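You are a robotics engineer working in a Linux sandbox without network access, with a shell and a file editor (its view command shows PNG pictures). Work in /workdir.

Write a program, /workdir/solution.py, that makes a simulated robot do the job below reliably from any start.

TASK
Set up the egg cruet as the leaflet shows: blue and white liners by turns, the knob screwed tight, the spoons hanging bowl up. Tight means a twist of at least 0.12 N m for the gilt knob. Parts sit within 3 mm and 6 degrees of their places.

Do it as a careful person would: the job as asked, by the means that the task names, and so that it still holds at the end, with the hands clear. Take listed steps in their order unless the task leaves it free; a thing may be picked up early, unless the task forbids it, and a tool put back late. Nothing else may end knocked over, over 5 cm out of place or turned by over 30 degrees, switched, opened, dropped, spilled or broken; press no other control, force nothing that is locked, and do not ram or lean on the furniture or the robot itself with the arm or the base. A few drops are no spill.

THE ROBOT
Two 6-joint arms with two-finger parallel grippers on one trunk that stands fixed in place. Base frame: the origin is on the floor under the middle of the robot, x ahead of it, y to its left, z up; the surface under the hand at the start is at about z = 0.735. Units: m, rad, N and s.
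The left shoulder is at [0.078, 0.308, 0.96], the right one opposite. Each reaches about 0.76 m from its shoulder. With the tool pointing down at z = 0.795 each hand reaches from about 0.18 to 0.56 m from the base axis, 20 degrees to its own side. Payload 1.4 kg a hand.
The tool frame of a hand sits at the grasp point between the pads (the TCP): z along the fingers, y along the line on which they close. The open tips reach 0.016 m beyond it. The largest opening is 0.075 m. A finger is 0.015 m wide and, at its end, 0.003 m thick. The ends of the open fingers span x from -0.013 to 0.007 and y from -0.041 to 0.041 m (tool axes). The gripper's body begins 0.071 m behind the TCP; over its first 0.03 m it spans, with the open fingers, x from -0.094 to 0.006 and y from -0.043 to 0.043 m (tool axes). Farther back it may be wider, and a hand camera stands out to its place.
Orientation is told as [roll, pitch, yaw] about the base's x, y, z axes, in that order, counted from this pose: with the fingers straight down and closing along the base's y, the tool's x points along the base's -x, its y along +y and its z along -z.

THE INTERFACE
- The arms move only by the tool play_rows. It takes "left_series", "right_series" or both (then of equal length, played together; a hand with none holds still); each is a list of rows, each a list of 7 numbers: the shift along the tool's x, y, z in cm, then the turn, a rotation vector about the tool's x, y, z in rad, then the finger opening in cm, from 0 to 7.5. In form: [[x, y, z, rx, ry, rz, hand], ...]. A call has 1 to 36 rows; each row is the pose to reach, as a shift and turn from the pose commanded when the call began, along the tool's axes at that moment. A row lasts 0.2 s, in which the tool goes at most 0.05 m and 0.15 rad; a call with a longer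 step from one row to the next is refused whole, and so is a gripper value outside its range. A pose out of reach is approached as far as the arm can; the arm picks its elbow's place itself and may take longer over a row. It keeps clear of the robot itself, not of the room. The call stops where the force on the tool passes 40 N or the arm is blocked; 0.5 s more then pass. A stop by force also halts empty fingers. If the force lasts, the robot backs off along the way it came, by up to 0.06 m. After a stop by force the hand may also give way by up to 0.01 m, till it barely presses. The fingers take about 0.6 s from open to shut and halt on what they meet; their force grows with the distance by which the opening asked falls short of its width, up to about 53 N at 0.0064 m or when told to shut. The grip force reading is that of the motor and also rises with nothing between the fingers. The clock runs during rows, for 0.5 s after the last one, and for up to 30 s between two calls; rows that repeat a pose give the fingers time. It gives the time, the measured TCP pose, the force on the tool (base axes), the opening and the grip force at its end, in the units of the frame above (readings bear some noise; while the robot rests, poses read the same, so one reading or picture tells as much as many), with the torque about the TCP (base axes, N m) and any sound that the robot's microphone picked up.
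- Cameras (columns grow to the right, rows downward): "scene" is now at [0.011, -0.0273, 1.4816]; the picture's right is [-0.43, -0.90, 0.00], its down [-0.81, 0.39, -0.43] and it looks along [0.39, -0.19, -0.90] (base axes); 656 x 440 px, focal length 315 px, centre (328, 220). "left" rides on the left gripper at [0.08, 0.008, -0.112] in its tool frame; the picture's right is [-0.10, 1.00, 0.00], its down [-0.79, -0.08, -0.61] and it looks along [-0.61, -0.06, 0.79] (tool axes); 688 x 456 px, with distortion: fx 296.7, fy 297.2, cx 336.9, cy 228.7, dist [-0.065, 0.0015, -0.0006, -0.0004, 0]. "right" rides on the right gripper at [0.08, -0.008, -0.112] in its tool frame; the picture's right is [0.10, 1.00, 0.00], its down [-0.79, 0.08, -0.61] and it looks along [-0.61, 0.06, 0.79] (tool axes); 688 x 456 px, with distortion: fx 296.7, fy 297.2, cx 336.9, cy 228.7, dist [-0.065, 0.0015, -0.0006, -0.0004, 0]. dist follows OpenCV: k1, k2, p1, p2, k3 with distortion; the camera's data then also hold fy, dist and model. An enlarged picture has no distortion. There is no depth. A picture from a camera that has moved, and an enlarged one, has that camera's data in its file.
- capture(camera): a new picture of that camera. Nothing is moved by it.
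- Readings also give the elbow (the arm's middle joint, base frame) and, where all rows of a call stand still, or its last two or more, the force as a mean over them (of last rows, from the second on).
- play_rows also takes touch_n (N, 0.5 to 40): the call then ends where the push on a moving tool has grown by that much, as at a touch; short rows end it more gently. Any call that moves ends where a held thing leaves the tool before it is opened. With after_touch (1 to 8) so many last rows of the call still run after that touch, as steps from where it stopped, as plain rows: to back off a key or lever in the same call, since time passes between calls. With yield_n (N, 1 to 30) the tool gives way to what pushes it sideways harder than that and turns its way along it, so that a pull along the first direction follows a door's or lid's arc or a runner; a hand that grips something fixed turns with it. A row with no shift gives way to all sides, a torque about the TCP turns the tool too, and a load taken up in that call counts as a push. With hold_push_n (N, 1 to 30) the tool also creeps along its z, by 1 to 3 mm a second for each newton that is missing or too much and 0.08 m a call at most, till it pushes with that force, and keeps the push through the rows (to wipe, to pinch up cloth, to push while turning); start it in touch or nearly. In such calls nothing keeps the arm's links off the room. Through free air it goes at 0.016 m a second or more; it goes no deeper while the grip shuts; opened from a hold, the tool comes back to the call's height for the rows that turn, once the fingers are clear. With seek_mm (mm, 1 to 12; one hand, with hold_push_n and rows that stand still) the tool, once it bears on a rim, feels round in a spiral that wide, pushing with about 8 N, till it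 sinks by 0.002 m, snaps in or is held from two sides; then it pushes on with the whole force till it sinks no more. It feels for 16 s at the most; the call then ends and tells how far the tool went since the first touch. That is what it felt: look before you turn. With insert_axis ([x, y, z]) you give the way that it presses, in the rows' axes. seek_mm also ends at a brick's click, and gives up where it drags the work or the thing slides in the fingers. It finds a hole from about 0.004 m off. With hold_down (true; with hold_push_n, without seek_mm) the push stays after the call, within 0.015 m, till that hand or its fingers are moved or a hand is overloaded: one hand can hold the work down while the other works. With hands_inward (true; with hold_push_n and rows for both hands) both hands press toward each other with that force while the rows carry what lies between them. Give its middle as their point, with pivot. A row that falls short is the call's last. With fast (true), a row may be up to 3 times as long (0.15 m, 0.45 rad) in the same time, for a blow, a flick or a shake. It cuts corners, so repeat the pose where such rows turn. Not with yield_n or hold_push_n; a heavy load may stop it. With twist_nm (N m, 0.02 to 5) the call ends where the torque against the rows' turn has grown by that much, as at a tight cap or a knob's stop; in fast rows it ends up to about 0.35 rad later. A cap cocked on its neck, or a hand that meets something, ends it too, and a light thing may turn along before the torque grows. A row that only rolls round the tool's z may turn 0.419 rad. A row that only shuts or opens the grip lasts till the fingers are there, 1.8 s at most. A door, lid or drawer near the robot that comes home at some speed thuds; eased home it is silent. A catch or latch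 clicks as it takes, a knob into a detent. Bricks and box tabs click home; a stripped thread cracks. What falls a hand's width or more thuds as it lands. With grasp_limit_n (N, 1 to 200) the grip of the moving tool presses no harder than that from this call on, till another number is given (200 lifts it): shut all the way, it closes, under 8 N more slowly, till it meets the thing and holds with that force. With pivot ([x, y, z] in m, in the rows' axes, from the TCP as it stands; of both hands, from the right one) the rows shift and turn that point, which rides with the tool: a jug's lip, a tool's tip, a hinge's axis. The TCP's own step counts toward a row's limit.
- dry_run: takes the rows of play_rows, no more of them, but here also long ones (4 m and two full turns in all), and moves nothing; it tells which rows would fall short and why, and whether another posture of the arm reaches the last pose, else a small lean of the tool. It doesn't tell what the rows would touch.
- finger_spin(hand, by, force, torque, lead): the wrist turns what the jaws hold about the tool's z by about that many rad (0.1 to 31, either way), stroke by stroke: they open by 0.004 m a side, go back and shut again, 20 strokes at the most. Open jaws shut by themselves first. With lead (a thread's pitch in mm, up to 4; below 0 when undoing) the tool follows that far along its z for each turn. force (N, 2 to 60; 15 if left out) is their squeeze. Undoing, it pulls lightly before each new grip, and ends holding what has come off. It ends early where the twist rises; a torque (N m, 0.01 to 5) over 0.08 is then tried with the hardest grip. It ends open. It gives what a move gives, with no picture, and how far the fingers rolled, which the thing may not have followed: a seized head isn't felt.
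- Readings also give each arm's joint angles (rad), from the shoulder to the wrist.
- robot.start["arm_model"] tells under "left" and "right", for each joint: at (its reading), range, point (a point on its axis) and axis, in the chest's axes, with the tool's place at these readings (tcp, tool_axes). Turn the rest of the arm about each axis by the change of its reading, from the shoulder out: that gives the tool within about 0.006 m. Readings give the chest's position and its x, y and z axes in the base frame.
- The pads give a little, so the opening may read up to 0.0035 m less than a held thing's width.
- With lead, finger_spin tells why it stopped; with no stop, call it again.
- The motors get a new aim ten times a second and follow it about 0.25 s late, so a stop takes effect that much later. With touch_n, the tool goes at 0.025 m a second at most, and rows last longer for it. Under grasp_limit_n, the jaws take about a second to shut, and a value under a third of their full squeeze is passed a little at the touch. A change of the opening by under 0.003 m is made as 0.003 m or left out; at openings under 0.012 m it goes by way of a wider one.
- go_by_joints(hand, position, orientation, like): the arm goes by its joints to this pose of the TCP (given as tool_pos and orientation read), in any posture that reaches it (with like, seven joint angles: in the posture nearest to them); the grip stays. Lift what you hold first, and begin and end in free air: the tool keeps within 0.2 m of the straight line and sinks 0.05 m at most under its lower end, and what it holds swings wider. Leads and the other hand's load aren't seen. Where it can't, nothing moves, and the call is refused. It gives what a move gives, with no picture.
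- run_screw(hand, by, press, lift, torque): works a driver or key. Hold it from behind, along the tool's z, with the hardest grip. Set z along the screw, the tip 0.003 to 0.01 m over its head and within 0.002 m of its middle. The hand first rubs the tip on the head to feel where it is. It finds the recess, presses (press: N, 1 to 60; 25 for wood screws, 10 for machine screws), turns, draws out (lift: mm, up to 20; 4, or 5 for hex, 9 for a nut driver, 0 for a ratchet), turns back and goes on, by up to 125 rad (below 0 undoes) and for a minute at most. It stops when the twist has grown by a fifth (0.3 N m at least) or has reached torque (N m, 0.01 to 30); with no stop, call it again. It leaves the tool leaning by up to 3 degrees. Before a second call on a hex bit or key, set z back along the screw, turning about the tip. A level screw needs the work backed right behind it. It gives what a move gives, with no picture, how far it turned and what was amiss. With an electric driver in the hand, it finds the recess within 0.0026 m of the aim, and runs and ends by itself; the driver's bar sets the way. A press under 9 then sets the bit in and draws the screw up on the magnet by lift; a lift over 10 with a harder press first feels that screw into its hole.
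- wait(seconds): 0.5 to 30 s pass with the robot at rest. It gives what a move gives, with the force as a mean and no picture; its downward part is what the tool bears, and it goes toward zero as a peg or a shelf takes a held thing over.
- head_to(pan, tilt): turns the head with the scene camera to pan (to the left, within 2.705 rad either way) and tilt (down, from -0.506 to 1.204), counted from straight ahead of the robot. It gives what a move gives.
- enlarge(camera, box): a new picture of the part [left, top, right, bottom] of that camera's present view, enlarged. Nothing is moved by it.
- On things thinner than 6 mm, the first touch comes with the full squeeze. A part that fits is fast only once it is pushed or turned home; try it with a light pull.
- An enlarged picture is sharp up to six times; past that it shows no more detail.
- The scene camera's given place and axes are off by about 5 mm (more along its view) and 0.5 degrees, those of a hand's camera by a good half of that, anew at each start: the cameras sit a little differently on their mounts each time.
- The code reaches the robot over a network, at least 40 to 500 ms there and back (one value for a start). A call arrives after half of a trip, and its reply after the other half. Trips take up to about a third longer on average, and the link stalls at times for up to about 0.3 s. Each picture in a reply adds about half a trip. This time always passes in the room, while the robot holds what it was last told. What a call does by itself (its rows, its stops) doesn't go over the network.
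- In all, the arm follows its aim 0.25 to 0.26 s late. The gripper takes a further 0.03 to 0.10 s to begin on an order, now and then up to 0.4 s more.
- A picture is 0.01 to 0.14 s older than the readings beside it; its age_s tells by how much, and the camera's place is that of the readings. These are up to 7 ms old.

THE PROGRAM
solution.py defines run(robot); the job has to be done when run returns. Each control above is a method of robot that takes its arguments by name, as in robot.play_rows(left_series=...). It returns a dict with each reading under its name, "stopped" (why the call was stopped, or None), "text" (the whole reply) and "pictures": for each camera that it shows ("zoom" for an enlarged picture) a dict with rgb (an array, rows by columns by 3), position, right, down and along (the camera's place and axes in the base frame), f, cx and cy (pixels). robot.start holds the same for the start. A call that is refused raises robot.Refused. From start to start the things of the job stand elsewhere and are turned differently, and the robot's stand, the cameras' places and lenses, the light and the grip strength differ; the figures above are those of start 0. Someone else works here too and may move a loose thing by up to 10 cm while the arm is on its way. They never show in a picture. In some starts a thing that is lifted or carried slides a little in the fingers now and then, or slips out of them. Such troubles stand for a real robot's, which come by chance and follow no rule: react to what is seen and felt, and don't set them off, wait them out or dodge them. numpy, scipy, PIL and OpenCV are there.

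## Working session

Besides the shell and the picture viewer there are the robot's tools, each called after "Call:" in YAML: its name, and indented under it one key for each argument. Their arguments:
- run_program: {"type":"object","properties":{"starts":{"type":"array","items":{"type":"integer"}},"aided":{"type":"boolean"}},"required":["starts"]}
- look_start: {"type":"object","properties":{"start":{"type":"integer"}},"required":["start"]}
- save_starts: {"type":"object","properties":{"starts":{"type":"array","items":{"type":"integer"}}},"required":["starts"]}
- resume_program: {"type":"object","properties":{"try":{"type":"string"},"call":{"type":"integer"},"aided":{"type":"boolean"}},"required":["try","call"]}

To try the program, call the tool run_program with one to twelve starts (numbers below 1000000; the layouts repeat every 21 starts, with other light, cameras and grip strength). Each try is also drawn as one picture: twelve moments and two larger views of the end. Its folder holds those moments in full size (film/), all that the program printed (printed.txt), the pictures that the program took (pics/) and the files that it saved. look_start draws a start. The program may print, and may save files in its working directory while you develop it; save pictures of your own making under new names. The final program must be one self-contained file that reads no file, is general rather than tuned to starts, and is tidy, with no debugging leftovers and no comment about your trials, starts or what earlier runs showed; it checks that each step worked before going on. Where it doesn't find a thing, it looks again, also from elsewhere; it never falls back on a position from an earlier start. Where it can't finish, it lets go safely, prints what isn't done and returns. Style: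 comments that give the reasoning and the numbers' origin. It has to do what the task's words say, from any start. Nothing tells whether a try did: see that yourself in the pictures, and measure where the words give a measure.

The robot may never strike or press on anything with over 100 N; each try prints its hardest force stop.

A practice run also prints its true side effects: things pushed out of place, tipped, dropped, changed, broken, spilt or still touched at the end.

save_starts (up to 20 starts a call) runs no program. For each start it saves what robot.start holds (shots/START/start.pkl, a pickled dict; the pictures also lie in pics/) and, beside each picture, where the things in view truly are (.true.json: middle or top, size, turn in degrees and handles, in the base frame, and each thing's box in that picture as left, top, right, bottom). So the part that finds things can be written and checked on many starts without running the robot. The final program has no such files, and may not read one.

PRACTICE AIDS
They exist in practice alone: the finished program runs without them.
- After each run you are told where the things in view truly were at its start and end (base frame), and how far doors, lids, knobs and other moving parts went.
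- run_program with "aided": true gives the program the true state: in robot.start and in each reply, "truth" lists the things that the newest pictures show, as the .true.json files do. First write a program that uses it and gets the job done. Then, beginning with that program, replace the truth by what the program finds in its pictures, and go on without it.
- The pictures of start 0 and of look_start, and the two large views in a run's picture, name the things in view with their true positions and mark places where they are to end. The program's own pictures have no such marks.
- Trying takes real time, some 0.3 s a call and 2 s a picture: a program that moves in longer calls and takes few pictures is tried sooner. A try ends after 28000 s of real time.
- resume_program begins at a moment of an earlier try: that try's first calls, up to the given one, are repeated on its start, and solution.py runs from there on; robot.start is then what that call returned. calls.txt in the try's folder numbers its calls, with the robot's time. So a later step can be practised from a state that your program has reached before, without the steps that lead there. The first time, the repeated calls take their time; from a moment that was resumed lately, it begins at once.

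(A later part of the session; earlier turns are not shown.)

```bash
cd /workdir && cat src/c_vision.py
```

```text
# ---------------------------------------------------------------- finding shapes in pictures

def camera_of(picture):
    axes = np.c_[picture["right"], picture["down"], picture["along"]]
    return pose(picture["position"], turn(rotvec(axes)))


class View:
    """A picture without distortion and the pose of its camera (x right, y down, z along)."""

    BINS = 16  # directions of an edge that the coarse search tells apart

    def __init__(self, picture, camera):
        self.camera, self.f = camera, picture["f"]
        self.centre = np.array([picture["cx"], picture["cy"]]) - 0.5
        self.size = np.array(picture["rgb"].shape[1::-1])
        rgb = cv2.GaussianBlur(picture["rgb"].astype(np.float32), (0, 0), 0.8)
        r, g, b = cv2.split(rgb)
        # Gilt swallows blue, whatever it mirrors; so does wood, but that is redder.
        gilt = np.maximum(0.55 * (g - b - 0.7 * np.maximum(r - g, 0)) / (g + b + 20), -0.02)
        self.layers = np.dstack([rgb, cv2.GaussianBlur(gilt, (0, 0), 0.8)])
        self.maps = {}

    def pixels(self, points):
        seen = carry(inv(self.camera), points)
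        return self.centre + self.f * seen[..., :2] / np.maximum(seen[..., 2:], 0.01)

    def pixels_per_metre(self, point):
        return self.f / max(carry(inv(self.camera), point)[2], 0.01)

    def on_level(self, pixels, z):
        """Where the pixels' rays meet the level z."""
        slopes = (np.atleast_2d(pixels) - self.centre) / self.f
        rays = np.c_[slopes, np.ones(len(slopes))] @ self.camera[:3, :3].T
        return self.camera[:3, 3] + rays * (z - self.camera[2, 3]) / rays[:, 2:]

    def colours(self, pixels):
        return cv2.remap(self.layers, np.float32(pixels), None, cv2.INTER_LINEAR,
                         borderMode=cv2.BORDER_REPLICATE)

    @staticmethod
    def strength(change, brightness, tint):
        """How clear an edge is, from the layers' change over two pixels outward. The factors
        make a faint but sure edge of either kind come out near 0.1."""
        if tint == GILT:
            return -4.5 * change[..., 3]
        size = np.sqrt(np.einsum("...i,...i", change[..., :3], change[..., :3]) / 3)
        if tint == DARK:
            size = size * (change[..., :3].max(-1) > 0)
        return size / (brightness + 20)

    def edge_map(self, tint, slack):
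        """For each direction and pixel: is there such an edge within `slack` pixels? Speckle and
        glitter have edges everywhere, so half of the neighbourhood's mean is taken off."""
        if (tint, slack) not in self.maps:
            dx, dy = (cv2.Sobel(self.layers, -1, *order, scale=0.25) for order in ((1, 0), (0, 1)))
            brightness = cv2.blur(self.layers[..., 1], (9, 9))
            count = self.BINS // 2 if tint == PLAIN else self.BINS
            raw = [self.strength(np.float32(np.cos(a)) * dx + np.float32(np.sin(a)) * dy,
                                 brightness, tint)
                   for a in np.arange(count) * 2 * np.pi / self.BINS]
            maps = []
            for k, across in enumerate(raw):
                clear = np.maximum(across - np.abs(raw[(k + self.BINS // 4) % count]), 0)
                clear = cv2.dilate(clear / (clear + 0.1), np.ones((2 * slack + 1,) * 2))
                maps.append(clear - 0.5 * cv2.blur(clear, (8 * slack + 9,) * 2))
            self.maps[tint, slack] = np.array(maps)
        return self.maps[tint, slack]

    def nearest_edges(self, pixels, normals, tints, reach):
        """Searches `reach` pixels either way along each normal. Gives the distance to the best
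        edge there, near ones being preferred, and its strength."""
        step = max(0.5, reach / 16)
        offsets = np.arange(-np.ceil(reach / step) - 1, np.ceil(reach / step) + 2) * step
        line, wide = pixels[:, None] + offsets[:, None] * normals[:, None], max(1, step)
        outer, inner = (self.colours(line + s * wide * normals[:, None]) for s in (1, -1))
        brightness = outer[..., :3].mean((1, 2))[:, None]
        edge = np.zeros(line.shape[:2])
        for tint in np.unique(tints):
            rows = tints == tint
            edge[rows] = self.strength((outer - inner)[rows], brightness[rows], tint)
        before, here, after = edge[:, :-2], edge[:, 1:-1], edge[:, 2:]
        peaks = np.where((here > before) & (here >= after), np.maximum(here, 0), 0)
        best = np.argmax(peaks / (peaks + 0.2) * np.exp(-0.7 * (offsets[1:-1] / reach) ** 2), 1)
        before, here, after, peaks = (v[np.arange(len(best)), best]
                                      for v in (before, here, after, peaks))
        between = 0.5 * (before - after) / np.minimum(before - 2 * here + after, -1e-9)
        return offsets[1:-1][best] + step * np.clip(between, -0.5, 0.5), peaks

    def outline(self, shape, T, others=(), spacing=2.0 * MM):
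        """The shape's edge points that are in sight (in its own frame), their outward normals in
        the picture, and their tints. `others` are (solid, pose) pairs that may hide them."""
        eye, found = self.camera[:3, 3], []
        for solid, place in shape.at(T):
            points, runs, outs = solid.edges(carry(inv(place), eye), spacing)
            outs = outs @ inv(place)[:3, :3]
            found.append(np.c_[carry(place, points), runs @ place[:3, :3].T,
                               outs / np.linalg.norm(outs, axis=1, keepdims=True),
                               np.full(len(points), solid.tint)])
        found = np.vstack(found)
        pixels = self.pixels(found[:, :3])
        found = found[np.all((pixels > 3) & (pixels < self.size - 4), axis=1)]
        lifted = found[:, :3] + 0.7 * MM * found[:, 6:9]  # off the surface, or it would hide itself
        found = found[~self.covered(lifted, shape.at(T) + list(others))]
        points, runs, outs, tints = np.split(found, [3, 6, 9], axis=1)
        pixels = self.pixels(points)
        normals = (self.pixels(points + 1e-4 * runs) - pixels)[:, ::-1] * [1, -1]
        normals /= np.linalg.norm(normals, axis=1, keepdims=True) + 1e-12
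        normals[np.sum(normals * (self.pixels(points + 1e-4 * outs) - pixels), 1) < 0] *= -1
        return carry(inv(T), points), normals, tints[:, 0].astype(int)

    def covered(self, points, others):
        """Which of the points are hidden by any of the (solid, pose) pairs."""
        hidden = np.zeros(len(points), bool)
        for solid, place in others:
            hidden |= solid.hides(carry(inv(place), points), carry(inv(place), self.camera[:3, 3]))
        return hidden

    def scan(self, shape, T, shifts, stride, others=()):
        """A coarse score for the shape at T moved by each of the shifts, which lie stride apart."""
        points, normals, tints = self.outline(shape, T, others, spacing=4 * MM)
        if len(points) < 8:
            return np.zeros(len(shifts))
        chosen = np.unique(np.linspace(0, len(points) - 1, 120).astype(int))
        points, normals, tints = points[chosen], normals[chosen], tints[chosen]
        seen = (np.float32(carry(inv(self.camera) @ T, points)).T[:, None]
                + np.float32(shifts @ self.camera[:3, :3]).T[..., None])
        column, row = (np.clip(seen[i] / seen[2] * np.float32(self.f) + np.float32(self.centre[i])
                               + 0.5, 0, self.size[i] - 1).astype(np.int32) for i in (0, 1))
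        bins = np.round(np.arctan2(*normals.T[::-1]) * self.BINS / (2 * np.pi)).astype(int)
        slack = 2 ** int(np.log2(max(0.6 * stride * self.pixels_per_metre(T[:3, 3]), 1)))
        total = 0
        for tint in np.unique(tints):
            maps, own = self.edge_map(tint, slack), tints == tint
            total = total + maps[bins[own] % len(maps), row[:, own], column[:, own]].sum(1)
        return total / len(points)


Match = namedtuple("Match", "pose score doubt")  # score: 0 to 1; doubt: the pose's covariance


def doubt(shift, tilt, axes=np.eye(3), lever=np.zeros(3)):
    """The covariance of a pose from its spreads along and about the given axes. The turns are
    about a point from which `lever` leads to the pose's origin."""
    spread = np.kron(np.eye(2), axes) * np.r_[np.broadcast_to(shift, 3), np.broadcast_to(tilt, 3)]
    spread[:3] += np.cross(spread[3:].T, lever).T
    return spread @ spread.T


def fit(sights, shape, T, reach, expected, spread):
    """Moves the shape from T till its edges lie on those in the pictures. `sights` are pairs of a
    view and the solids that may hide the shape in it. The search starts `reach` (m) wide and
    narrows; what the pictures leave open is settled by the expected pose and its covariance."""
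    prior, rounds = inv(spread), max(0, int(np.ceil(np.log(reach / (0.4 * MM)) / np.log(1.5))))
    for round_, reach in enumerate(reach / 1.5 ** np.minimum(np.arange(rounds + 2), rounds)):
        if round_ % 3 == 0:
            outlines = [view.outline(shape, T, others) for view, others in sights]
        slopes, gaps, weights, widths, scores = [], [], [], [], []
        for (view, _), (points, normals, tints) in zip(sights, outlines):
            if len(points) < 8:
                continue
            points = carry(T, points)
            pixels, seen = view.pixels(points), carry(inv(view.camera), points)
            width = max(1.5, reach * view.f / seen[:, 2].mean())
            gap, strength = view.nearest_edges(pixels, normals, tints, width)
            push = np.c_[normals, -np.sum(normals * seen[:, :2], 1) / seen[:, 2]]
            push = (push * view.f / seen[:, 2:]) @ view.camera[:3, :3].T
            slopes.append(np.c_[push, np.cross(points - T[:3, 3], push)])
            gaps.append(gap)
            weights.append(strength ** 2 / (strength ** 2 + 0.06 ** 2))
            widths.append(np.full(len(gap), 0.4 * width))
            scores.append(weights[-1] * (np.abs(gap) < 0.7 * width))
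        if not slopes:
            return Match(T, 0.0, spread)
        slope, gap, weight, width = map(np.concatenate, (slopes, gaps, weights, widths))
        change, off = np.zeros(6), difference(expected, T)
        for _ in range(3):  # neighbouring points err alike, so each counts as a quarter only
            trust = 0.25 * weight / (width ** 2 + (gap - slope @ change) ** 2)
            normal = slope.T @ (slope * trust[:, None]) + prior
            change = np.linalg.solve(normal, slope.T @ (trust * gap) + prior @ off)
        T = nudged(T, change)
    scores = np.concatenate(scores)  # a handful of points may match anything
    return Match(T, float(scores.sum() / max(len(scores), 30)), inv(normal))


def peaks_of(places, scores, count, apart):
    """The indices of the best scores whose places are at least `apart` from each other."""
    chosen, scores = [], np.array(scores, float)
    while len(chosen) < count and scores.max() > 0:
        chosen.append(int(np.argmax(scores)))
        scores[np.linalg.norm(places - places[chosen[-1]], axis=1) < apart] = 0
    return chosen


def lattice(stride, *half_widths):
    axes = [np.arange(-int(half / stride), int(half / stride) + 1) * stride for half in half_widths]
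    return np.stack(np.meshgrid(*axes), -1).reshape(-1, len(axes))


def locate(view, shape, guesses, window, spread, others=(), tries=3):
    """The best match of the shape near any of the guessed poses; window holds the half widths of
    the search along x, y and z."""
    stride = max(1.5 * MM, max(window) / 20)
    shifts = lattice(stride, *window)
    scores = np.array([view.scan(shape, T, shifts, stride, others) for T in guesses])
    best = Match(guesses[0], 0.0, spread)
    starts = [(row[k], shifted(T, shifts[k])) for T, row in zip(guesses, scores)
              for k in peaks_of(shifts, row, tries, 2.5 * stride)]
    for _, T in sorted(starts, key=lambda start: -start[0])[:tries]:
        best = max(best, fit([(view, others)], shape, T, 1.5 * stride, T, spread),
                   key=lambda match: match.score)
    return best


def locate_part(view, shape, guesses, window, spread, others=(), tries=3):
    """As locate, with a second search for what a first one may miss: the turn of the ring's small
    holes, and the way that a lying knob points."""
    match = locate(view, shape, guesses, window, spread, others, tries)
    if shape is RING:
        guesses = match.pose @ spun(np.arange(-30, 30, 3) * DEG)
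    elif shape is KNOB and tilt_of(match.pose) > 45 * DEG:
        head = carry(match.pose, 27 * MM * UP)
        guesses = [swung(match.pose, head, a * DEG * UP) for a in range(-20, 21, 4)]
    else:
        return match
    return max(match, locate(view, shape, guesses, [3 * MM] * 3, spread, others, tries),
               key=lambda option: option.score)


def fit_across(first, second, shape, T, spread):
    """One picture tells little of a thing's distance and of its lean along the line of sight. A second
    one from the side is searched for just these two. Then the thing is fitted to both."""
    middle = carry(T, shape.middle)
    ray = unit(middle - first[0].camera[:3, 3])
    shifts = lattice(0.5 * MM, 20 * MM, 2 * MM) @ [ray, T[:3, 2]]
    leans = [swung(T, middle, a * DEG * unit(np.cross(ray, T[:3, 2]))) for a in range(-40, 41)]
    scores = np.array([second[0].scan(shape, lean, shifts, 0.5 * MM, second[1]) for lean in leans])
    i, j = np.unravel_index(np.argmax(scores), scores.shape)
    T = shifted(leans[i], shifts[j])
    return fit([first, second], shape, T, 0.8 * MM, T, spread)._replace(score=scores.max())


def mosaic(pictures):
    """Joins enlargements of one view. Their borders fade into each other and so make no edges."""
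    f = min(p["f"] for p in pictures)
    corners = np.array([(np.array([[0, 0], p["rgb"].shape[1::-1]]) - [p["cx"], p["cy"]]) * f / p["f"]
                        for p in pictures])
    centre = -corners[:, 0].min(0)
    size = tuple(np.ceil(corners[:, 1].max(0) + centre).astype(int))
    total = 0
    for p, (corner, _) in zip(pictures, corners):
        rows, columns = (np.minimum(np.arange(n), np.arange(n)[::-1]) + 1e-2 for n in p["rgb"].shape[:2])
        weight = np.float32(np.outer(rows, columns))[..., None]
        scale = f / p["f"]
        place = np.c_[scale * np.eye(2), corner + centre + 0.5 * scale - 0.5]
        total = total + cv2.warpAffine(np.dstack([p["rgb"] * weight, weight]), place, size)
    return dict(pictures[0], rgb=total[..., :3] / (total[..., 3:] + 1e-9), f=f,
                cx=centre[0], cy=centre[1])
```

```bash
cd /workdir && cat src/d_survey.py src/e_arm.py
```

```text
# ---------------------------------------------------------------- what stands where

class Thing:
    """host: the stand or the rack, if the thing is on it and moves with it; seat: its seat there."""

    def __init__(self, shape, T, host=None, seat=None):
        self.shape, self.pose, self.host, self.seat = shape, T, host, seat
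        self.score = 0.0  # how well it matched in the first survey that it was checked in

    @property
    def middle(self):
        return carry(self.pose, self.shape.middle)


def solids(things, *without):
    return [piece for thing in things if thing not in without
            for piece in thing.shape.at(thing.pose)]


def resting(shape, tilt, heading):
    """The shape on the level z = 0 with its middle over the origin, its top tipped to heading."""
    R = turn(heading * UP) @ turn([0, tilt, 0])
    cloud = shape.cloud @ R.T
    return pose(-np.r_[cloud[:, :2].mean(0), cloud[:, 2].min()], R)


@cache
def ways_to_rest(shape, fallen):
    """Poses to search for: upright or leaning (one side of the foot on the 8 mm step of the mat),
    or else fallen over."""
    headings = np.arange(16) * np.pi / 8
    if shape is RING:
        return [resting(shape, np.pi * fallen, yaw) for yaw in np.arange(6) * 10 * DEG]
    if shape is SPOON:
        return [resting(shape, np.pi / 2, a) for a in np.arange(48) * np.pi / 24 if fallen]
    lying = [resting(shape, np.pi / 2, a) for a in headings]
    if shape is KNOB:  # it hardly stands by itself
        return [] if fallen else [resting(shape, 0, 0)] + lying
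    if fallen:
        return lying + [resting(shape, np.pi, 0)]
    return [resting(shape, 0, 0)] + [resting(shape, 16 * DEG, a) for a in headings[::4]]


def has_colour(view, shape, T):
    """Edges alone cannot tell the two kinds of liner apart, nor a thing from a stray pattern."""
    r, g, b, gilt = view.colours(view.pixels(carry(T, shape.cloud[::7]))[None])[0].T
    blue = np.median((b - (r + g) / 2) / (r + g + b + 45))
    if shape in (KNOB, SPOON):  # of a spoon only the bowl is gilt
        return np.percentile(gilt, 60 if shape is KNOB else 80) > 0.07
    return blue > 0.13 if shape is BLUE_LINER else blue < 0.1


def likely_places(view, shape, fallen, count, middle, half, others):
    """Up to `count` places within `half` of `middle` where the shape may be, best first. The area is
    cut into fields, since a thing shows other edges when it is seen from another side."""
    stride, half = 4 * MM, np.divide(half, [2, 4])
    shifts = lattice(stride, *(half + stride), 0)
    places, scores = [], []
    for field, T in product(half * list(product((-1, 1), (-3, -1, 1, 3))), ways_to_rest(shape, fallen)):
        T = shifted(T, middle + np.r_[field, 0])
        row = view.scan(shape, T, shifts, stride)
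        for k in peaks_of(shifts, row, 6, 0.02):
            if has_colour(view, shape, shifted(T, shifts[k])):
                places.append(carry(T, shape.middle) + shifts[k])
                scores.append(row[k])
    if not places:
        return []
    places, scores = np.array(places), np.array(scores)
    scores[view.covered(places, others)] *= 0.5  # what a known thing covers is likely that thing
    return [np.r_[places[k][:2], middle[2]] for k in peaks_of(places, scores, count, 0.02)]


def locate_resting(view, shape, fallen, place, others, window=(0.008, 0.008, 0), tries=4):
    """How a part rests near a place; the score is 0 if its colour is wrong or if it would be mostly
    hidden. An upright knob has much the outline of a lying one, so either gets a search of its own."""
    ways = [shifted(T, place) for T in ways_to_rest(shape, fallen)]
    lean = 0.05 if shape is KNOB else 0.15  # an outline without rims tells too little of it
    spread = doubt([0.01, 0.01, 0.004], [lean, lean, 0.15])  # 4 mm: on the mat or beside it
    match = max((locate_part(view, shape, group, window, spread, others, tries)
                 for group in ([ways[:1], ways[1:]] if shape is KNOB else [ways])),
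                key=lambda option: option.score)
    in_sight = view.covered(carry(match.pose, shape.cloud[::20]), others).mean() < 0.5
    return match._replace(score=match.score * in_sight * has_colour(view, shape, match.pose))


def locate_seated(view, shape, T, others):
    """Where a part is that should sit at T. One picture tells little of its distance, so the seat is
    believed unless another pose matches clearly better. The knob's height varies with its thread."""
    give = [0.5 * MM, 0.5 * MM, 4 * MM if shape is KNOB else 0.7 * MM]
    firm = fit([(view, others)], shape, T, 2 * MM, T, doubt(give, [0.02, 0.02, 0.1], lever=-mouth(shape)))
    leans = [nudged(T, np.r_[0, 0, 0, polar(12 * DEG, k * 60 * DEG)]) for k in range(6)]
    askew = locate(view, shape, leans + [T], (0.008, 0.008, 0.012), doubt(3 * MM, 0.1), others)
    return askew if askew.score > firm.score + 0.12 else firm


def mouth(shape):
    """The point of a part that bears on its seat: a spoon's collar, or else the foot."""
    return 72 * MM * UP * (shape is SPOON)


def sits_on(shape, seat, T):
    """Is a part at T on a seat that would have it at `seat`? One that has caught on something is 6 mm
    or more too high, or leans by 8 degrees or more; the limits lie between that and the pictures'
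    own error. The knob sinks by 6 mm more as it is screwed in."""
    off = carry(inv(seat) @ T, mouth(shape)) - mouth(shape)
    lowest = -10 * MM if shape is KNOB else -3.5 * MM
    return flat(off) < 3.5 * MM and lowest < off[2] < 3.5 * MM and tilt_of(inv(seat) @ T) < 7 * DEG


TABLE_HALF = np.array([0.3, 0.5])  # the kit's spread round the stand, and 10 cm for what is moved
SURE = 0.5  # the least score of a true match where the place is unknown
LIKELY = 0.35  # and where the thing is expected


class Scene:
    """What the head's camera sees while both arms are out of its way. The world's frame is the
    base frame, set right by the few mm and tenths of a degree that make the stand level."""

    def __init__(self, robot):
        self.robot, self.correction = robot, np.eye(4)
        self.things = [Thing(DECK, np.eye(4))]
        self.stand = self.rack = self.lens = None
        self.play = 0.0  # how far the ring is turned on its post, where it has a few degrees of play
        self.in_hand, self.last_seat = [], None  # the shapes being held; the seat last aimed at
        self.middle = np.array([0.42, 0, 0.735 - TABLE + MAT])  # of the mat, once the stand is found

    def face(self, pan):
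        self.robot.head_to(pan=pan, tilt=1.05)  # from the deck's edge to beyond the arms' reach
        self.lens = self.robot.capture(camera="scene")["pictures"]["scene"]
        return self.view(self.lens)

    def view(self, picture):
        return View(picture, camera_of(picture) @ self.correction)

    def enlarged(self, points):
        seen = carry(inv(camera_of(self.lens) @ self.correction), points)
        return enlargement(self.robot, "scene", self.lens, seen[:, :2] / seen[:, 2:])

    def close_view(self, points):
        return self.view(self.enlarged(points))

    def table_view(self):
        corners = self.middle + np.array(box((-0.25, 0.35), (-0.2, 0.2), (0,)))
        return self.view(mosaic([self.enlarged(corners + [0, y, 0]) for y in (-0.31, 0, 0.31)]))

    def find_fixtures(self):
        """The stand, the leaflet and the rack with its spoons."""
        for pan in (0.0, 0.35, -0.35):
            view = self.face(pan)
            guesses = pose(self.middle - MAT * UP) @ spun(np.arange(-30, 30, 6) * DEG)
            loose = doubt(0.02, [0.02, 0.02, 0.1])
            rough = locate(view, STAND, guesses, (0.2, 0.36, 0), loose, tries=5).pose
            stand = locate(self.close_view(around(rough, 0.12)), STAND,
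                           rough @ spun(np.arange(-30, 30, 4) * DEG), (0.012, 0.012, 0), loose)
            if stand.score > 0.7:
                break
        else:
            raise Trouble("the stand is nowhere to be seen")
        level = pose(stand.pose[:3, 3], turn(wrap(yaw_of(stand.pose), 60 * DEG) * UP))
        askew = pose(stand.pose[:3, 3], turn(yaw_of(stand.pose) * UP)) @ inv(stand.pose)
        self.correction = inv(view.camera) @ askew @ view.camera
        self.stand, self.middle = Thing(STAND, level), level[:3, 3] + MAT * UP
        leaflet = locate(self.view(self.lens), LEAFLET,
                         pose(level[:3, 3] + [0.35, 0, TABLE]) @ spun(np.arange(-24, 25, 3) * DEG),
                         (0.12, 0.3, 0), doubt([0.02, 0.02, 0.003], [0.01, 0.05, 0.1]))
        self.things += [self.stand] + [Thing(LEAFLET, leaflet.pose)] * (leaflet.score > SURE)
        rack = locate(self.table_view(), FULL_RACK,
                      pose(self.middle + [0.08, 0, 0]) @ spun(np.arange(-15, 16, 2.5) * DEG),
                      (0.16, 0.36, 0), doubt([0.02, 0.02, 0.001], [0.003, 0.003, 0.1]), tries=5)
        if rack.score < SURE:
            raise Trouble("the rack with the spoons is nowhere to be seen")
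        self.rack = Thing(RACK, rack.pose)
        self.things += [self.rack] + [Thing(SPOON, rack.pose @ slot, self.rack) for slot in SLOT_PLACES]

    # ------------------------------------------------------------ the state of the job

    def loose(self, *shapes):
        return [thing for thing in self.things if thing.shape in shapes and not thing.seat]

    def seated(self, shape):
        return [thing for thing in self.things if thing.shape is shape and thing.seat]

    def open_seats(self, seats):
        return [seat for seat in seats if not any(thing.seat is seat for thing in self.things)]

    def missing(self):
        return KIT - Counter(thing.shape for thing in self.things) - Counter(self.in_hand)

    def pose_on(self, seat):
        return self.stand.pose @ spun(self.play * (seat.shape in (RING, SPOON)))[0] @ seat.place

    def turn_ring(self, T):
        """Notes the turn of a ring that is seen at T; the spoons go with it."""
        play = wrap(yaw_of(inv(self.stand.pose) @ T), 60 * DEG)
        motion, self.play = self.stand.pose @ spun(play - self.play)[0] @ inv(self.stand.pose), play
        for thing in self.seated(RING) + self.seated(SPOON):
            thing.pose = motion @ thing.pose

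    def whole(self, host):
        """The host and what is on it as one shape, and the solids of all else."""
        own = [thing for thing in self.things if host in (thing, thing.host)]
        pieces = [(solid, inv(host.pose) @ T) for solid, T in solids(own)]
        return Shape(host.shape.name, pieces), solids(self.things, *own)

    def enter(self, seat, T):
        """Notes a part that is seen at T, on or by its seat. Tells whether it sits."""
        thing = Thing(seat.shape, T)
        if sits_on(seat.shape, self.pose_on(seat), T):
            if seat.shape is RING:
                self.turn_ring(T)
            thing = Thing(seat.shape, aligned(self.pose_on(seat), T), self.stand, seat)
            if seat.shape is KNOB:
                thing.pose[2, 3] = T[2, 3]
        self.things.append(thing)
        return thing.seat is seat

    # ------------------------------------------------------------ looking over the table

    def survey(self):
        """Checks that each thing is still where it was, and searches for the parts that aren't."""
        table, cruet = self.table_view(), self.close_view(around(self.stand.pose, 0.12))
        self.track(self.rack, table, table)
        if self.track(self.stand, cruet, table):
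            cruet = self.close_view(around(self.stand.pose, 0.12))

        def score(thing):
            return fit([(table, solids(self.things, thing))], thing.shape, thing.pose, 1.0 * MM,
                       thing.pose, doubt(1.5 * MM, 0.03)).score

        for thing in self.loose(*KIT):
            if thing.score and score(thing) < 0.7 * thing.score:
                self.things.remove(thing)
        self.search_seat(cruet)
        self.search(table, self.close_view, self.middle + [0.05, 0, -3 * MM], TABLE_HALF)
        self.search(cruet, self.close_view, self.stand.pose[:3, 3], (0.1, 0.1))
        for thing in self.loose(*KIT):
            thing.score = thing.score or score(thing)

    def track(self, host, view, table):
        """Follows the stand or the rack if it has been pushed. Tells whether it went far."""
        shape, others = self.whole(host)
        level = doubt([0.01, 0.01, 0.3 * MM], [0.002, 0.002, 0.1])
        match = locate(view, shape, host.pose @ spun(np.arange(-9, 10, 3) * DEG), (0.006, 0.006, 0),
                       level, others)
        if match.score < SURE:
            match = max(match, locate(table, shape, host.pose @ spun(np.arange(-27, 28, 3) * DEG),
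                                      (0.12, 0.12, 0), level, tries=5), key=lambda m: m.score)
        if match.score < LIKELY:
            return False
        way = flat(match.pose[:3, 3] - host.pose[:3, 3])
        if way > 1.5 * MM or abs(yaw_of(inv(host.pose) @ match.pose)) > 1.5 * DEG:
            motion = match.pose @ inv(host.pose)
            for thing in self.things:
                if host in (thing, thing.host):
                    thing.pose = motion @ thing.pose
        return way > 0.02

    def search(self, view, closer, middle, half, others=()):
        """Searches round `middle` for the missing parts, upright or else fallen. `closer` takes a
        closer look at each likely place. The best matches that don't overlap are kept."""
        close_views = []
        for fallen in (False, True):
            found, hiding = [], solids(self.things) + list(others)
            for shape, count in self.missing().items():
                for place in likely_places(view, shape, fallen, count + 3, middle, half, hiding):
                    rough = locate_resting(view, shape, fallen, place, hiding, tries=2)
                    if rough.score < SURE - 0.2 or not self.is_free(Thing(shape, rough.pose)):
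                        continue
                    near = [v for at, v in close_views if flat(at - place) < 0.02]
                    if not near:
                        near = [closer(around(pose(place), 0.07))]
                        close_views.append((place, near[0]))
                    match = locate_resting(near[0], shape, fallen, place, hiding)
                    if match.score > (LIKELY if shape is KNOB else SURE):  # its colour is proof too
                        found.append((match.score, Thing(shape, match.pose)))
            for _, thing in sorted(found, key=lambda pair: -pair[0]):
                if thing.shape in self.missing() and self.is_free(thing):
                    self.things.append(thing)

    def search_seat(self, view):
        """A part that was lost at its seat may be on it after all, or be caught askew there."""
        seat = self.last_seat
        if seat and seat.shape in self.missing() and self.open_seats([seat]):
            match = locate_seated(view, seat.shape, self.pose_on(seat), solids(self.things))
            if match.score > SURE and has_colour(view, seat.shape, match.pose):
                self.enter(seat, match.pose)

    def is_free(self, thing):
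        """Two things can't be in one place: is the middle of this one clear of the others? A part
        may lie on the stand's plate, though."""
        clouds = [carry(other.pose, other.shape.cloud[::9]) for other in self.things]
        points = np.vstack([cloud[cloud[:, 2] > other.pose[2, 3] + 3 * MM] if other is self.stand else cloud
                            for other, cloud in zip(self.things, clouds)])
        return np.linalg.norm(points - thing.middle, axis=1).min() > 0.016

    def free_spots(self, count):
        """Places on the mat (0.28 x 0.72 m round the stand) that are far from all things."""
        spots = self.middle + lattice(0.02, 0.101, 0.321, 0)
        taken = np.vstack([carry(thing.pose, thing.shape.cloud[::9]) for thing in self.things])
        room = cKDTree(taken[:, :2]).query(spots[:, :2])[0]
        return spots[peaks_of(spots, np.minimum(room, 0.08) - 0.02 * flat(spots - self.middle),
                              count, 0.09)]


def around(T, radius):
    """Points that frame a picture of what stands at T."""
    return T[:3, 3] + polar(radius, np.arange(12) * 30 * DEG, 0.02)


# ---------------------------------------------------------------- keeping clear

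class Terrain:
    """The heights of all things over a grid. Each counts as solid down to the table, so that
    whatever is clear of it at one height is clear all the way up."""

    CELL, LAYERS = 2 * MM, 14
    CORNER, SIZE = np.array([-0.2, -0.9]), (650, 900)

    def __init__(self, things, floor):
        self.floor = floor
        heights = np.zeros(self.SIZE, np.float32)
        for thing in things:
            points = carry(thing.pose, thing.shape.cloud)
            np.maximum.at(heights.ravel(), self.cells(points), np.float32(points[:, 2]))
        layers = []
        for k in range(self.LAYERS):  # crosses and squares by turns widen it evenly all round
            form = cv2.MORPH_CROSS if k % 2 else cv2.MORPH_RECT
            heights = cv2.dilate(heights, cv2.getStructuringElement(form, (3, 3))) + self.CELL
            layers.append(heights.ravel())
        self.layers = np.stack(layers, 1)

    def cells(self, points):
        index = ((points[..., :2] - self.CORNER) / self.CELL).astype(int)
        return np.ravel_multi_index((index[..., 0], index[..., 1]), self.SIZE, mode="clip")

    def depth(self, points):
        """How far the points have to rise to be clear of all things."""
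        return max(0.0, float(np.max(self.layers[self.cells(points), 0] - points[:, 2])))

    def room(self, poses, cloud):
        """For each pose of the cloud, its least distance from the things (up to 28 mm) and from the
        floor. What lies at or beyond the TCP is meant to come near the floor."""
        points = cloud @ poses[:, :3, :3].transpose(0, 2, 1) + poses[:, None, :3, 3]
        free = (points[..., 2:] > self.layers[self.cells(points)]).all(1).sum(1) * self.CELL
        above = points[..., 2] - self.floor + np.where(cloud[:, 2] > -0.012, 0.012, 0)
        return np.minimum(free, above.min(1))


@cache
def hand_cloud(millimetres):
    """Points on the hand, closer together on the fingers, which pass nearest to things."""
    coarse, fine = (hand_shape(millimetres).surface(spacing) for spacing in (0.016, 0.006))
    return np.vstack([coarse, fine[fine[:, 2] > -0.035]])


def crowding(room):
    """The cost of passing this near to a thing: the hand's place is sure to a few mm only."""
    return np.exp(-room / (5 * MM))


# ---------------------------------------------------------------- one arm with its hand and camera

class Arm:
    """Moves one hand in the world's frame. The joints' readings are off by constant angles, and the
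    camera sits a little askew; both are worked out from sightings of known points."""

    # Expected errors: six joints, the arm's footing (shift and tilt), the camera (shift and turn).
    ERRORS = np.r_[[0.04] * 6, [8 * MM] * 3, [0.005] * 3, [3 * MM] * 3, [0.005] * 3]
    TRAIL = np.array([2.8, 5.5, 2.0, 2.4, 3.3, 3.0]) * 1e-3  # rad: how far friction leaves each joint behind

    def __init__(self, robot, side):
        self.robot, self.side, start = robot, side, robot.start
        self.model = self.chain = Chain(start, side)
        self.lens, self.way = start["pictures"][side], 1 if side == "left" else -1
        self.load, self.load_width = None, 0.0  # the thing in the fingers, posed in the tool frame
        self.read(start)
        self.aim, self.lead, self.opening = self.q, 0.0, min(self.width, 0.075)
        self.told_mount = self.mount = inv(self.model.forward(self.q)[0]) @ camera_of(self.lens)
        self.errors, self.sightings, self.seen_tcp = np.zeros(len(self.ERRORS)), [], None

    def read(self, reply):
        axes = Rotation.from_euler("xyz", reply[self.side + "_orientation"]).as_matrix()
        self.q = self.model.inverse(pose(reply[self.side + "_tool_pos"], axes @ FINGERS_DOWN))[0][0]
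        self.width, self.reply = reply[self.side + "_grip_width"], reply

    @property
    def tool(self):
        return self.chain.forward(self.q)[0]

    @property
    def aimed(self):
        return self.chain.forward(self.aim)[0]

    @property
    def solids(self):
        """What of the hand can hide things from its camera: the fingers."""
        return hand_shape(round(self.width / MM)).at(self.tool)[len(PALM):]

    # ------------------------------------------------------------ seeing and calibrating

    def look(self, points, margin=0.01):
        """An enlargement of the hand camera's picture round the points."""
        seen = carry(inv(self.tool @ self.mount), points)
        slopes, spare = seen[:, :2] / seen[:, 2:], margin / seen[:, 2:]
        slopes = np.clip(np.vstack([slopes - spare, slopes + spare]), -1.2, 1.2)
        slopes *= 1 + self.lens["dist"][0] * np.sum(slopes ** 2, 1, keepdims=True)
        picture = enlargement(self.robot, self.side, self.lens, slopes)
        self.q = self.model.inverse(camera_of(picture) @ inv(self.told_mount))[0][0]
        return View(picture, self.tool @ self.mount)

    def with_errors(self, errors):
        centre = pose(self.model.points[0])
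        footing = centre @ nudged(np.eye(4), errors[6:12]) @ inv(centre)
        return Chain(self.robot.start, self.side, errors[:6], footing), nudged(self.told_mount, errors[12:])

    def calibrate(self, seen=(), true=(), spread=1.0 * MM):
        """Learns that the points which the camera now places at `seen` really lie at `true`."""
        for a, b in zip(seen, true):
            self.sightings.append((self.q, carry(inv(self.tool @ self.mount), a), b, spread))
        q, seen, true, spread = map(np.array, zip(*self.sightings))

        def misses(scaled):
            chain, mount = self.with_errors(scaled * self.ERRORS)
            cameras = chain.forward(q) @ mount
            miss = (cameras[:, :3, :3] @ seen[..., None])[..., 0] + cameras[:, :3, 3] - true
            tcp = [] if self.seen_tcp is None else carry(mount, self.seen_tcp) / (0.1 * MM)
            return np.r_[(miss / spread[:, None]).ravel(), tcp, scaled]

        self.errors = self.ERRORS * least_squares(misses, self.errors / self.ERRORS, loss="soft_l1",
                                                  f_scale=2, max_nfev=30).x
        self.chain, self.mount = self.with_errors(self.errors)

    # ------------------------------------------------------------ moving

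    def play(self, postures, step, **options):
        """Plays a path of postures in rows of at most `step` (m), gently at both ends. Each joint is
        led by as much as it trails through friction. Gives the reason of a stop."""
        postures = np.vstack([self.aim, postures])
        path = self.model.forward(postures)
        moves = np.array([difference(b, a) for a, b in zip(path, path[1:])])
        lengths = np.r_[0, np.cumsum(np.maximum(np.linalg.norm(moves[:, :3], axis=1) / step,
                                                np.linalg.norm(moves[:, 3:], axis=1) / 0.11) + 1e-9)]
        count = int(np.ceil(lengths[-1]))
        marks = np.r_[0.35, np.arange(1, count), count - 0.35, count] * lengths[-1] / count
        rows = np.transpose([np.interp(marks, lengths, joint) for joint in postures.T])
        for part in np.array_split(rows, -(-len(rows) // 36)):
            aim, lead, series = self.aim, self.lead, []
            origin = inv(self.model.forward(aim + lead)[0])  # rows count from the pose last commanded
            for q in part:
                kept = np.exp(-np.abs(q - aim) / 0.003)
                aim, lead = q, kept * lead + (1 - kept) * self.TRAIL * np.sign(q - aim)
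                T = origin @ self.model.forward(aim + lead)[0]
                series.append([float(v) for v in (*T[:3, 3] * 100, *rotvec(T[:3, :3]), self.opening * 100)])
            self.read(self.robot.play_rows(**{self.side + "_series": series}, **options))
            self.aim, self.lead = (self.q, 0.0) if self.reply["stopped"] else (aim, lead)
            if self.load and self.width < 0.4 * self.load_width:
                name, self.load = self.load.shape.name, None
                raise Trouble(f"the {name} has slipped out of the fingers")
            if self.reply["stopped"]:
                break
        return self.reply["stopped"]

    def line(self, start, goal):
        """Postures along the straight way from one pose to another, as far as they are in reach."""
        change = difference(goal, start)
        count = int(max(np.linalg.norm(change[:3]) / 0.01, np.linalg.norm(change[3:]) / 0.08)) + 1
        return self.chain.inverse([nudged(start, change * (k + 1) / count) for k in range(count)])[0]

    def glide(self, goal, step=0.012, **options):
        return self.play(self.line(self.aimed, goal), step, **options)

    def sink(self, goal, step=0.008, **options):
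        """A short move that makes up for the miss that the hand has now, as from a load's weight."""
        return self.glide(nudged(goal, difference(self.aimed, self.tool)), step, **options)

    def jaws(self, opening, **options):
        self.opening = float(np.clip(opening, 0, 0.075))
        row = [0.0] * 6 + [self.opening * 100]
        self.read(self.robot.play_rows(**{self.side + "_series": [row]}, **options))

    def lower(self, goal):
        """Sinks to the goal or till something bears; gives the height that is left. The arm is soft
        (1 N per mm or less), so missing by a cm presses gently. Its friction may feel like a touch,
        so one stop does not count."""
        if self.sink(goal, 0.004, touch_n=18):
            self.sink(goal, 0.004, touch_n=18)
        return self.tool[2, 3] - goal[2, 3]

    def rise(self, height, step=0.008):
        """Goes straight up, and makes up for it if a load drags the hand down."""
        goal = shifted(self.tool, height * UP)
        self.glide(goal, step)
        if self.tool[2, 3] < goal[2, 3] - 5 * MM:
            self.sink(goal, step)

    def swing(self, axis, grip, angles, **options):
        """Turns the hand, which has the pose `grip` in the frame `axis`, about that frame's z."""
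        offset = difference(self.aimed, self.tool)
        path = [nudged(T, offset) for T in axis @ spun(angles) @ grip]
        return self.play(self.chain.inverse(path)[0], 0.01, **options)

    def travel(self, goal, terrain):
        """Goes up, across by the joints, and down to the goal, as high as the things in between
        call for."""
        cloud = hand_cloud(round(max(self.width, self.opening) / MM))
        if self.load:
            cloud = np.vstack([cloud, carry(self.load.pose, self.load.shape.cloud[::15])])

        def column(T, rise):  # near the end of reach it bends, and may then come near to things
            postures = self.line(T, shifted(T, rise * UP))
            poses = self.chain.forward(postures)
            bent = flat(poses[:, :3, 3] - T[:3, 3]) > 3 * MM
            return rise, postures, terrain.room(poses, cloud)[bent].min(initial=1)

        ups, downs = ([column(T, rise) for rise in (0.0, 0.025, 0.055, 0.09, 0.13, 0.18)]
                      for T in (self.aimed, goal))
        lowest, path = np.inf, None
        for (rise, up, up_room), (fall, down, down_room) in product(ups, downs[1:]):
            cost = 3 * (rise + fall)
            if cost < lowest:
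                across = np.linspace(up[-1], down[-1], 30)
                rooms = terrain.room(self.chain.forward(across), cloud)
                least = min(rooms.min(), up_room, down_room)
                cost += 5 * crowding(rooms).mean() + 5 * crowding(least)
                if cost < lowest and least > 0:
                    lowest, path = cost, np.vstack([up, across, down[::-1], self.chain.inverse(goal)[0]])
        if path is None:
            raise Trouble(f"the {self.side} hand has no clear way")
        stop = self.play(path, 0.03)
        if stop:
            raise Trouble(f"the {self.side} hand was stopped on its way ({stop})")


def enlargement(robot, camera, lens, slopes):
    """The camera's picture enlarged round the given directions, but not past its sharpness."""
    size = np.array(lens["rgb"].shape[1::-1])
    pixels = np.clip(slopes * lens["f"] + [lens["cx"], lens["cy"]], 0, size)
    half = size / 2 * np.clip(np.max(np.ptp(pixels, axis=0) / size), 1 / 6, 1)
    middle = np.clip((pixels.min(0) + pixels.max(0)) / 2, half, size - half)
    corners = [int(round(v)) for v in (*(middle - half), *(middle + half))]
    return robot.enlarge(camera=camera, box=corners)["pictures"]["zoom"]
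```

```bash
cd /workdir && cat src/f_plan.py
```

```text
# ---------------------------------------------------------------- choosing hand and grip

PAD = np.array([-1, 0, 10]) * MM  # the middle of the pads' last 12 mm, in the tool frame
TIP_CORNERS = np.array([[-5, 0, 16], [7, 0, 16]]) * MM
WRIST = np.array([-44, 0, -220]) * MM
JAW_PLAY = 14 * MM  # the jaws come down this much wider than the thing
HOVER = 35 * MM  # from this high over a grip the camera sees the whole thing, and no finger is near it

# A grip closes across the thing's axis. It is pitched against that axis and turned about it.
PITCHES = np.arange(-180, 180, 5) * DEG
TURNS = spun(np.arange(24) * 15 * DEG)

# What each of the TURNS costs, with one row for each way in which the thing can sit in the jaws.
ROUND = np.zeros((1, 24))
SIXFOLD = np.where(np.arange(24) % 4 == np.arange(4)[:, None], 0, np.inf)
# A spoon's bowl is held by its edges (rows 0 and 2) or, more firmly, by its faces. Those turn into
# line with the pads from 30 degrees off. The leaflet shows all hollows facing outward.
OFF_LINE = np.abs(wrap(np.arange(24) - 6 * np.arange(4)[:, None], 24))
SPOON_TAKING = np.where(OFF_LINE <= [[0], [2], [0], [2]],
                        0.03 * OFF_LINE ** 2 + [[0.3], [0], [0.3], [0]], np.inf)
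SPOON_SETTING = np.where(OFF_LINE == 0, 0, 0.7 + 0.03 * OFF_LINE)

# widths: between the pads, for each row; height: of PAD on the axis; lowest: the tips stay above it;
# squeeze: in N
Handling = namedtuple("Handling", "widths height lowest squeeze taking setting")
LINER_HANDLING = Handling([41.2 * MM], 30 * MM, 23 * MM, 20, ROUND, ROUND)
HANDLING = {
    CUP: Handling([45.2 * MM], 36 * MM, 0.0, 25, ROUND, ROUND),
    BLUE_LINER: LINER_HANDLING,
    WHITE_LINER: LINER_HANDLING,
    RING: Handling([28 * MM] * 4, 13 * MM, 8 * MM, 40, SIXFOLD, SIXFOLD),
    KNOB: Handling([41.2 * MM], 27 * MM, 0.0, 30, ROUND, ROUND),
    SPOON: Handling([22 * MM, 4.5 * MM] * 2, 95 * MM, 0.0, 25, SPOON_TAKING, SPOON_SETTING),
}

# The pitches (degrees) between which the camera sees a part's foot meet its seat: below them the
# fingers hide it, above them the view is too flat, or the tip of a spoon is out of the picture.
SEEN_FROM = {SPOON: (-17, 52)}

# Where a part is or is to go: its pose, how far it rises to come clear, and the seat if it is one.
Place = namedtuple("Place", "pose entry seat")
# grip: the tool's pose in the thing's frame; end_cost: the part of the cost that falls on the place
Plan = namedtuple("Plan", "cost end_cost arm thing grip place")


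def grip_at(shape, pitch):
    """The tool's pose on an upright thing, closing along its y and pitched about that line."""
    handling, R = HANDLING[shape], leaning(0, pitch)
    below = -((TIP_CORNERS - PAD) @ R[2]).min()
    return pose(max(handling.height, handling.lowest + below) * UP - R @ PAD, R)


@cache
def all_grips(shape):
    """By pitch and turn. After the pitches come two grips on the ends, for a thing that lies
    crosswise so far out that the fingers have to point at it."""
    grips = [grip_at(shape, pitch) for pitch in PITCHES]
    for way in (1, -1) if shape is not SPOON else ():
        R = leaning(0, np.pi / 2) @ turn(way * np.pi / 2 * UP)
        grips.append(pose(shape.cloud[:, 2].max() / 2 * UP - R @ PAD, R))
    return TURNS[None] @ np.array(grips)[:, None]


def pose_costs(arm, width, tools, entry, terrain, margin=3 * MM):
    """How good each tool pose is to come down to from above `entry`: inf if it can't be done. Far
    from things and from the end of reach is good, and so are level jaws and a straight wrist."""
    costs = np.full(tools.shape[:-2], np.inf)
    fine = (np.abs(tools[..., 2, 1]) < 0.3) & (tools[..., 2, 2] < -0.35)
    if fine.any():
        raised = tools[fine]
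        raised[:, 2, 3] += max(entry + 0.015, HOVER)
        (q, low), (_, high) = arm.chain.inverse(tools[fine]), arm.chain.inverse(raised)
        reserve = np.minimum(low, high)
        costs[fine] = (np.exp(-np.maximum(reserve, 0) / (8 * MM)) + 3 * raised[:, 2, 1] ** 2
                       + 0.6 * (1 + raised[:, 2, 2]) + 0.02 * q[:, 5] ** 2
                       + 0.05 * (q[:, 4] - np.pi / 2) ** 2 + np.where(reserve > margin, 0, np.inf))
    fine = np.isfinite(costs)
    if fine.any():
        room = terrain.room(tools[fine], hand_cloud(round((width + JAW_PLAY) / MM)))
        costs[fine] += np.where(room > max(margin, 0), 3 * crowding(room), np.inf)
    return costs


def grip_costs(arms, shape, place, terrain):
    """The cost of each grip on a thing at this place, by arm, pitch, row and turn."""
    tools, widths = place.pose @ all_grips(shape), HANDLING[shape].widths
    costs = {width: [pose_costs(arm, width, tools, place.entry, terrain) for arm in arms]
             for width in set(widths)}
    costs = np.stack([costs[width] for width in widths], 2)
    if place.seat:
        grips = all_grips(shape)[:, 0]
        pitches = np.arctan2(grips[:, 0, 2], -grips[:, 2, 2])
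        extreme = np.max(pitches[:, None] / (SEEN_FROM.get(shape, (-42, 67)) * np.array(DEG)), 1)
        costs += np.where(extreme < 1, 0.7 * extreme ** 4, np.inf)[:, None, None]
    return costs


def move_costs(shape, starts, ends):
    """For each pair of places, given by their grip costs, the cost of the best grip for both."""
    starts, ends = ((np.array(costs) + extra).min(-1).reshape(len(costs), -1) for costs, extra
                    in ((starts, HANDLING[shape].taking), (ends, HANDLING[shape].setting)))
    return (starts[:, None] + ends).min(2)


def best_plan(arms, thing, start, end, place):
    handling = HANDLING[thing.shape]
    end = (end + handling.setting).min(-1)
    costs = start + handling.taking + end[..., None]
    arm, pitch, row, turn_ = np.unravel_index(np.argmin(costs), costs.shape)
    return Plan(costs.min(), end[arm, pitch, row], arms[arm], thing,
                all_grips(thing.shape)[pitch, turn_], place)


class Planner:
    """Finds the next move. Each move takes one part and sets it down, in one grip."""

    DETOUR = 2.0  # what a second move costs: as much as passing 2 mm from a thing

    def __init__(self, scene, arms):
        self.scene, self.arms, self.random = scene, arms, np.random.default_rng(0)

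    def terrain(self, *without):
        return Terrain([thing for thing in self.scene.things if thing not in without],
                       self.scene.middle[2])

    def terrain_for(self, arm):
        """All things, and the other hand."""
        hands = [Thing(hand_shape(60), other.tool) for other in self.arms if other is not arm]
        return Terrain(self.scene.things + hands, self.scene.middle[2])

    def terrain_at(self, T):
        """All but a part at T and what it is in or on, which the fingers are meant to come close to."""
        return self.terrain(*[thing for thing in self.scene.things
                              if flat(thing.pose[:3, 3] - T[:3, 3]) < 0.012])

    def place_of(self, thing):
        return Place(thing.pose, self.terrain(thing).depth(carry(thing.pose, thing.shape.cloud)), None)

    def places(self, seats):
        return [Place(self.scene.pose_on(seat), seat.entry, seat) for seat in seats]

    def spare_places(self, shape, tilt=np.pi / 2):
        """Ways to put the part down on the mat. The knob is too top-heavy to be stood up there."""
        upright = [] if shape in (KNOB, SPOON) else [resting(shape, 0, 0)]
        lying = [] if shape is RING else [resting(shape, tilt, k * np.pi / 4) for k in range(8)]
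        return [Place(shifted(T, spot), 0.0, None)
                for spot in self.scene.free_spots(5) for T in upright + lying]

    def costs_at(self, shape, place):
        return grip_costs(self.arms, shape, place, self.terrain_at(place.pose))

    def next_move(self, seats, whim):
        """Pairs the loose parts with the seats and picks a pair. `whim` is how much
        chance may weigh in, so that a move that has failed is not tried the same way for ever."""
        shapes, plans, stuck = dict.fromkeys(seat.shape for seat in seats), [], []
        loose = self.scene.loose(*shapes)  # one that has fallen onto the stand is in the way: it goes first
        loose = [thing for thing in loose if flat(thing.middle - self.scene.middle) < 0.11] or loose
        for shape in shapes:
            things = [thing for thing in loose if thing.shape is shape]
            if not things:
                continue
            goals = self.places([seat for seat in seats if seat.shape is shape])
            starts = [self.costs_at(shape, self.place_of(thing)) for thing in things]
            for start in starts:
                start += whim * sum(self.random.random(size) for size in np.diag(start.shape).clip(1))
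            ends = [self.costs_at(shape, goal) for goal in goals]
            costs = move_costs(shape, starts, ends)
            ways = [[flat(thing.middle - goal.pose[:3, 3]) ** 2 for goal in goals] for thing in things]
            for i, j in zip(*linear_sum_assignment(np.minimum(costs, 20) + ways)):
                plans.append(best_plan(self.arms, things[i], starts[i], ends[j], goals[j]))
                stuck.append((things[i], starts[i], ends))
        if not plans:
            raise NotFound(f"no {seats[0].shape.name} is to be seen")
        easy = [plan for plan in plans if plan.cost < 2 * self.DETOUR + 2 * whim]
        if easy:  # as the work goes on, parts get easier to take and seats harder to get at
            return min(easy, key=lambda plan: plan.cost - 2 * plan.end_cost)
        best = min(plans + [self.detour(*case) for case in stuck], key=lambda plan: plan.cost)
        if not np.isfinite(best.cost):
            raise Trouble(f"no hand can bring the {best.thing.shape.name} to its place")
        return best

    def detour(self, thing, start, ends):
        """The first move of the best way by up to three stops on the mat, where the part can be
        taken anew: from another side or by the other hand."""
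        shape, places, terrain = thing.shape, self.spare_places(thing.shape), self.terrain(thing)
        stops = [grip_costs(self.arms, shape, place, terrain) for place in places]
        between, rest = move_costs(shape, stops, stops), move_costs(shape, stops, ends).min(1)
        for _ in range(2):
            rest = np.minimum(rest, (between + rest).min(1) + self.DETOUR)
        costs = move_costs(shape, [start], stops)[0] + rest + self.DETOUR
        k = np.argmin(costs)
        return best_plan(self.arms, thing, start, stops[k], places[k])._replace(cost=costs[k])

    def stroke(self, knob):
        """The arm, the grip to begin with and the angle for turning the knob as far as may be in one
        go. A pitch of 10 degrees or so keeps the arm nearly still, and the camera off the cups."""
        costs = self.costs_at(KNOB, Place(knob.pose, 0.0, knob.seat))[:, :len(PITCHES), 0]
        costs += ((PITCHES - 12 * DEG) / (20 * DEG))[:, None] ** 2
        for count in range(11, 2, -1):
            sums = sum(np.roll(costs, k, -1) for k in range(count))  # over so many turns, clockwise
            if np.isfinite(sums).any():
                arm, pitch, first = np.unravel_index(np.argmin(sums), sums.shape)
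                return self.arms[arm], all_grips(KNOB)[pitch, first], (count - 1) * 15 * DEG
        raise Trouble("no hand can turn the knob")
```

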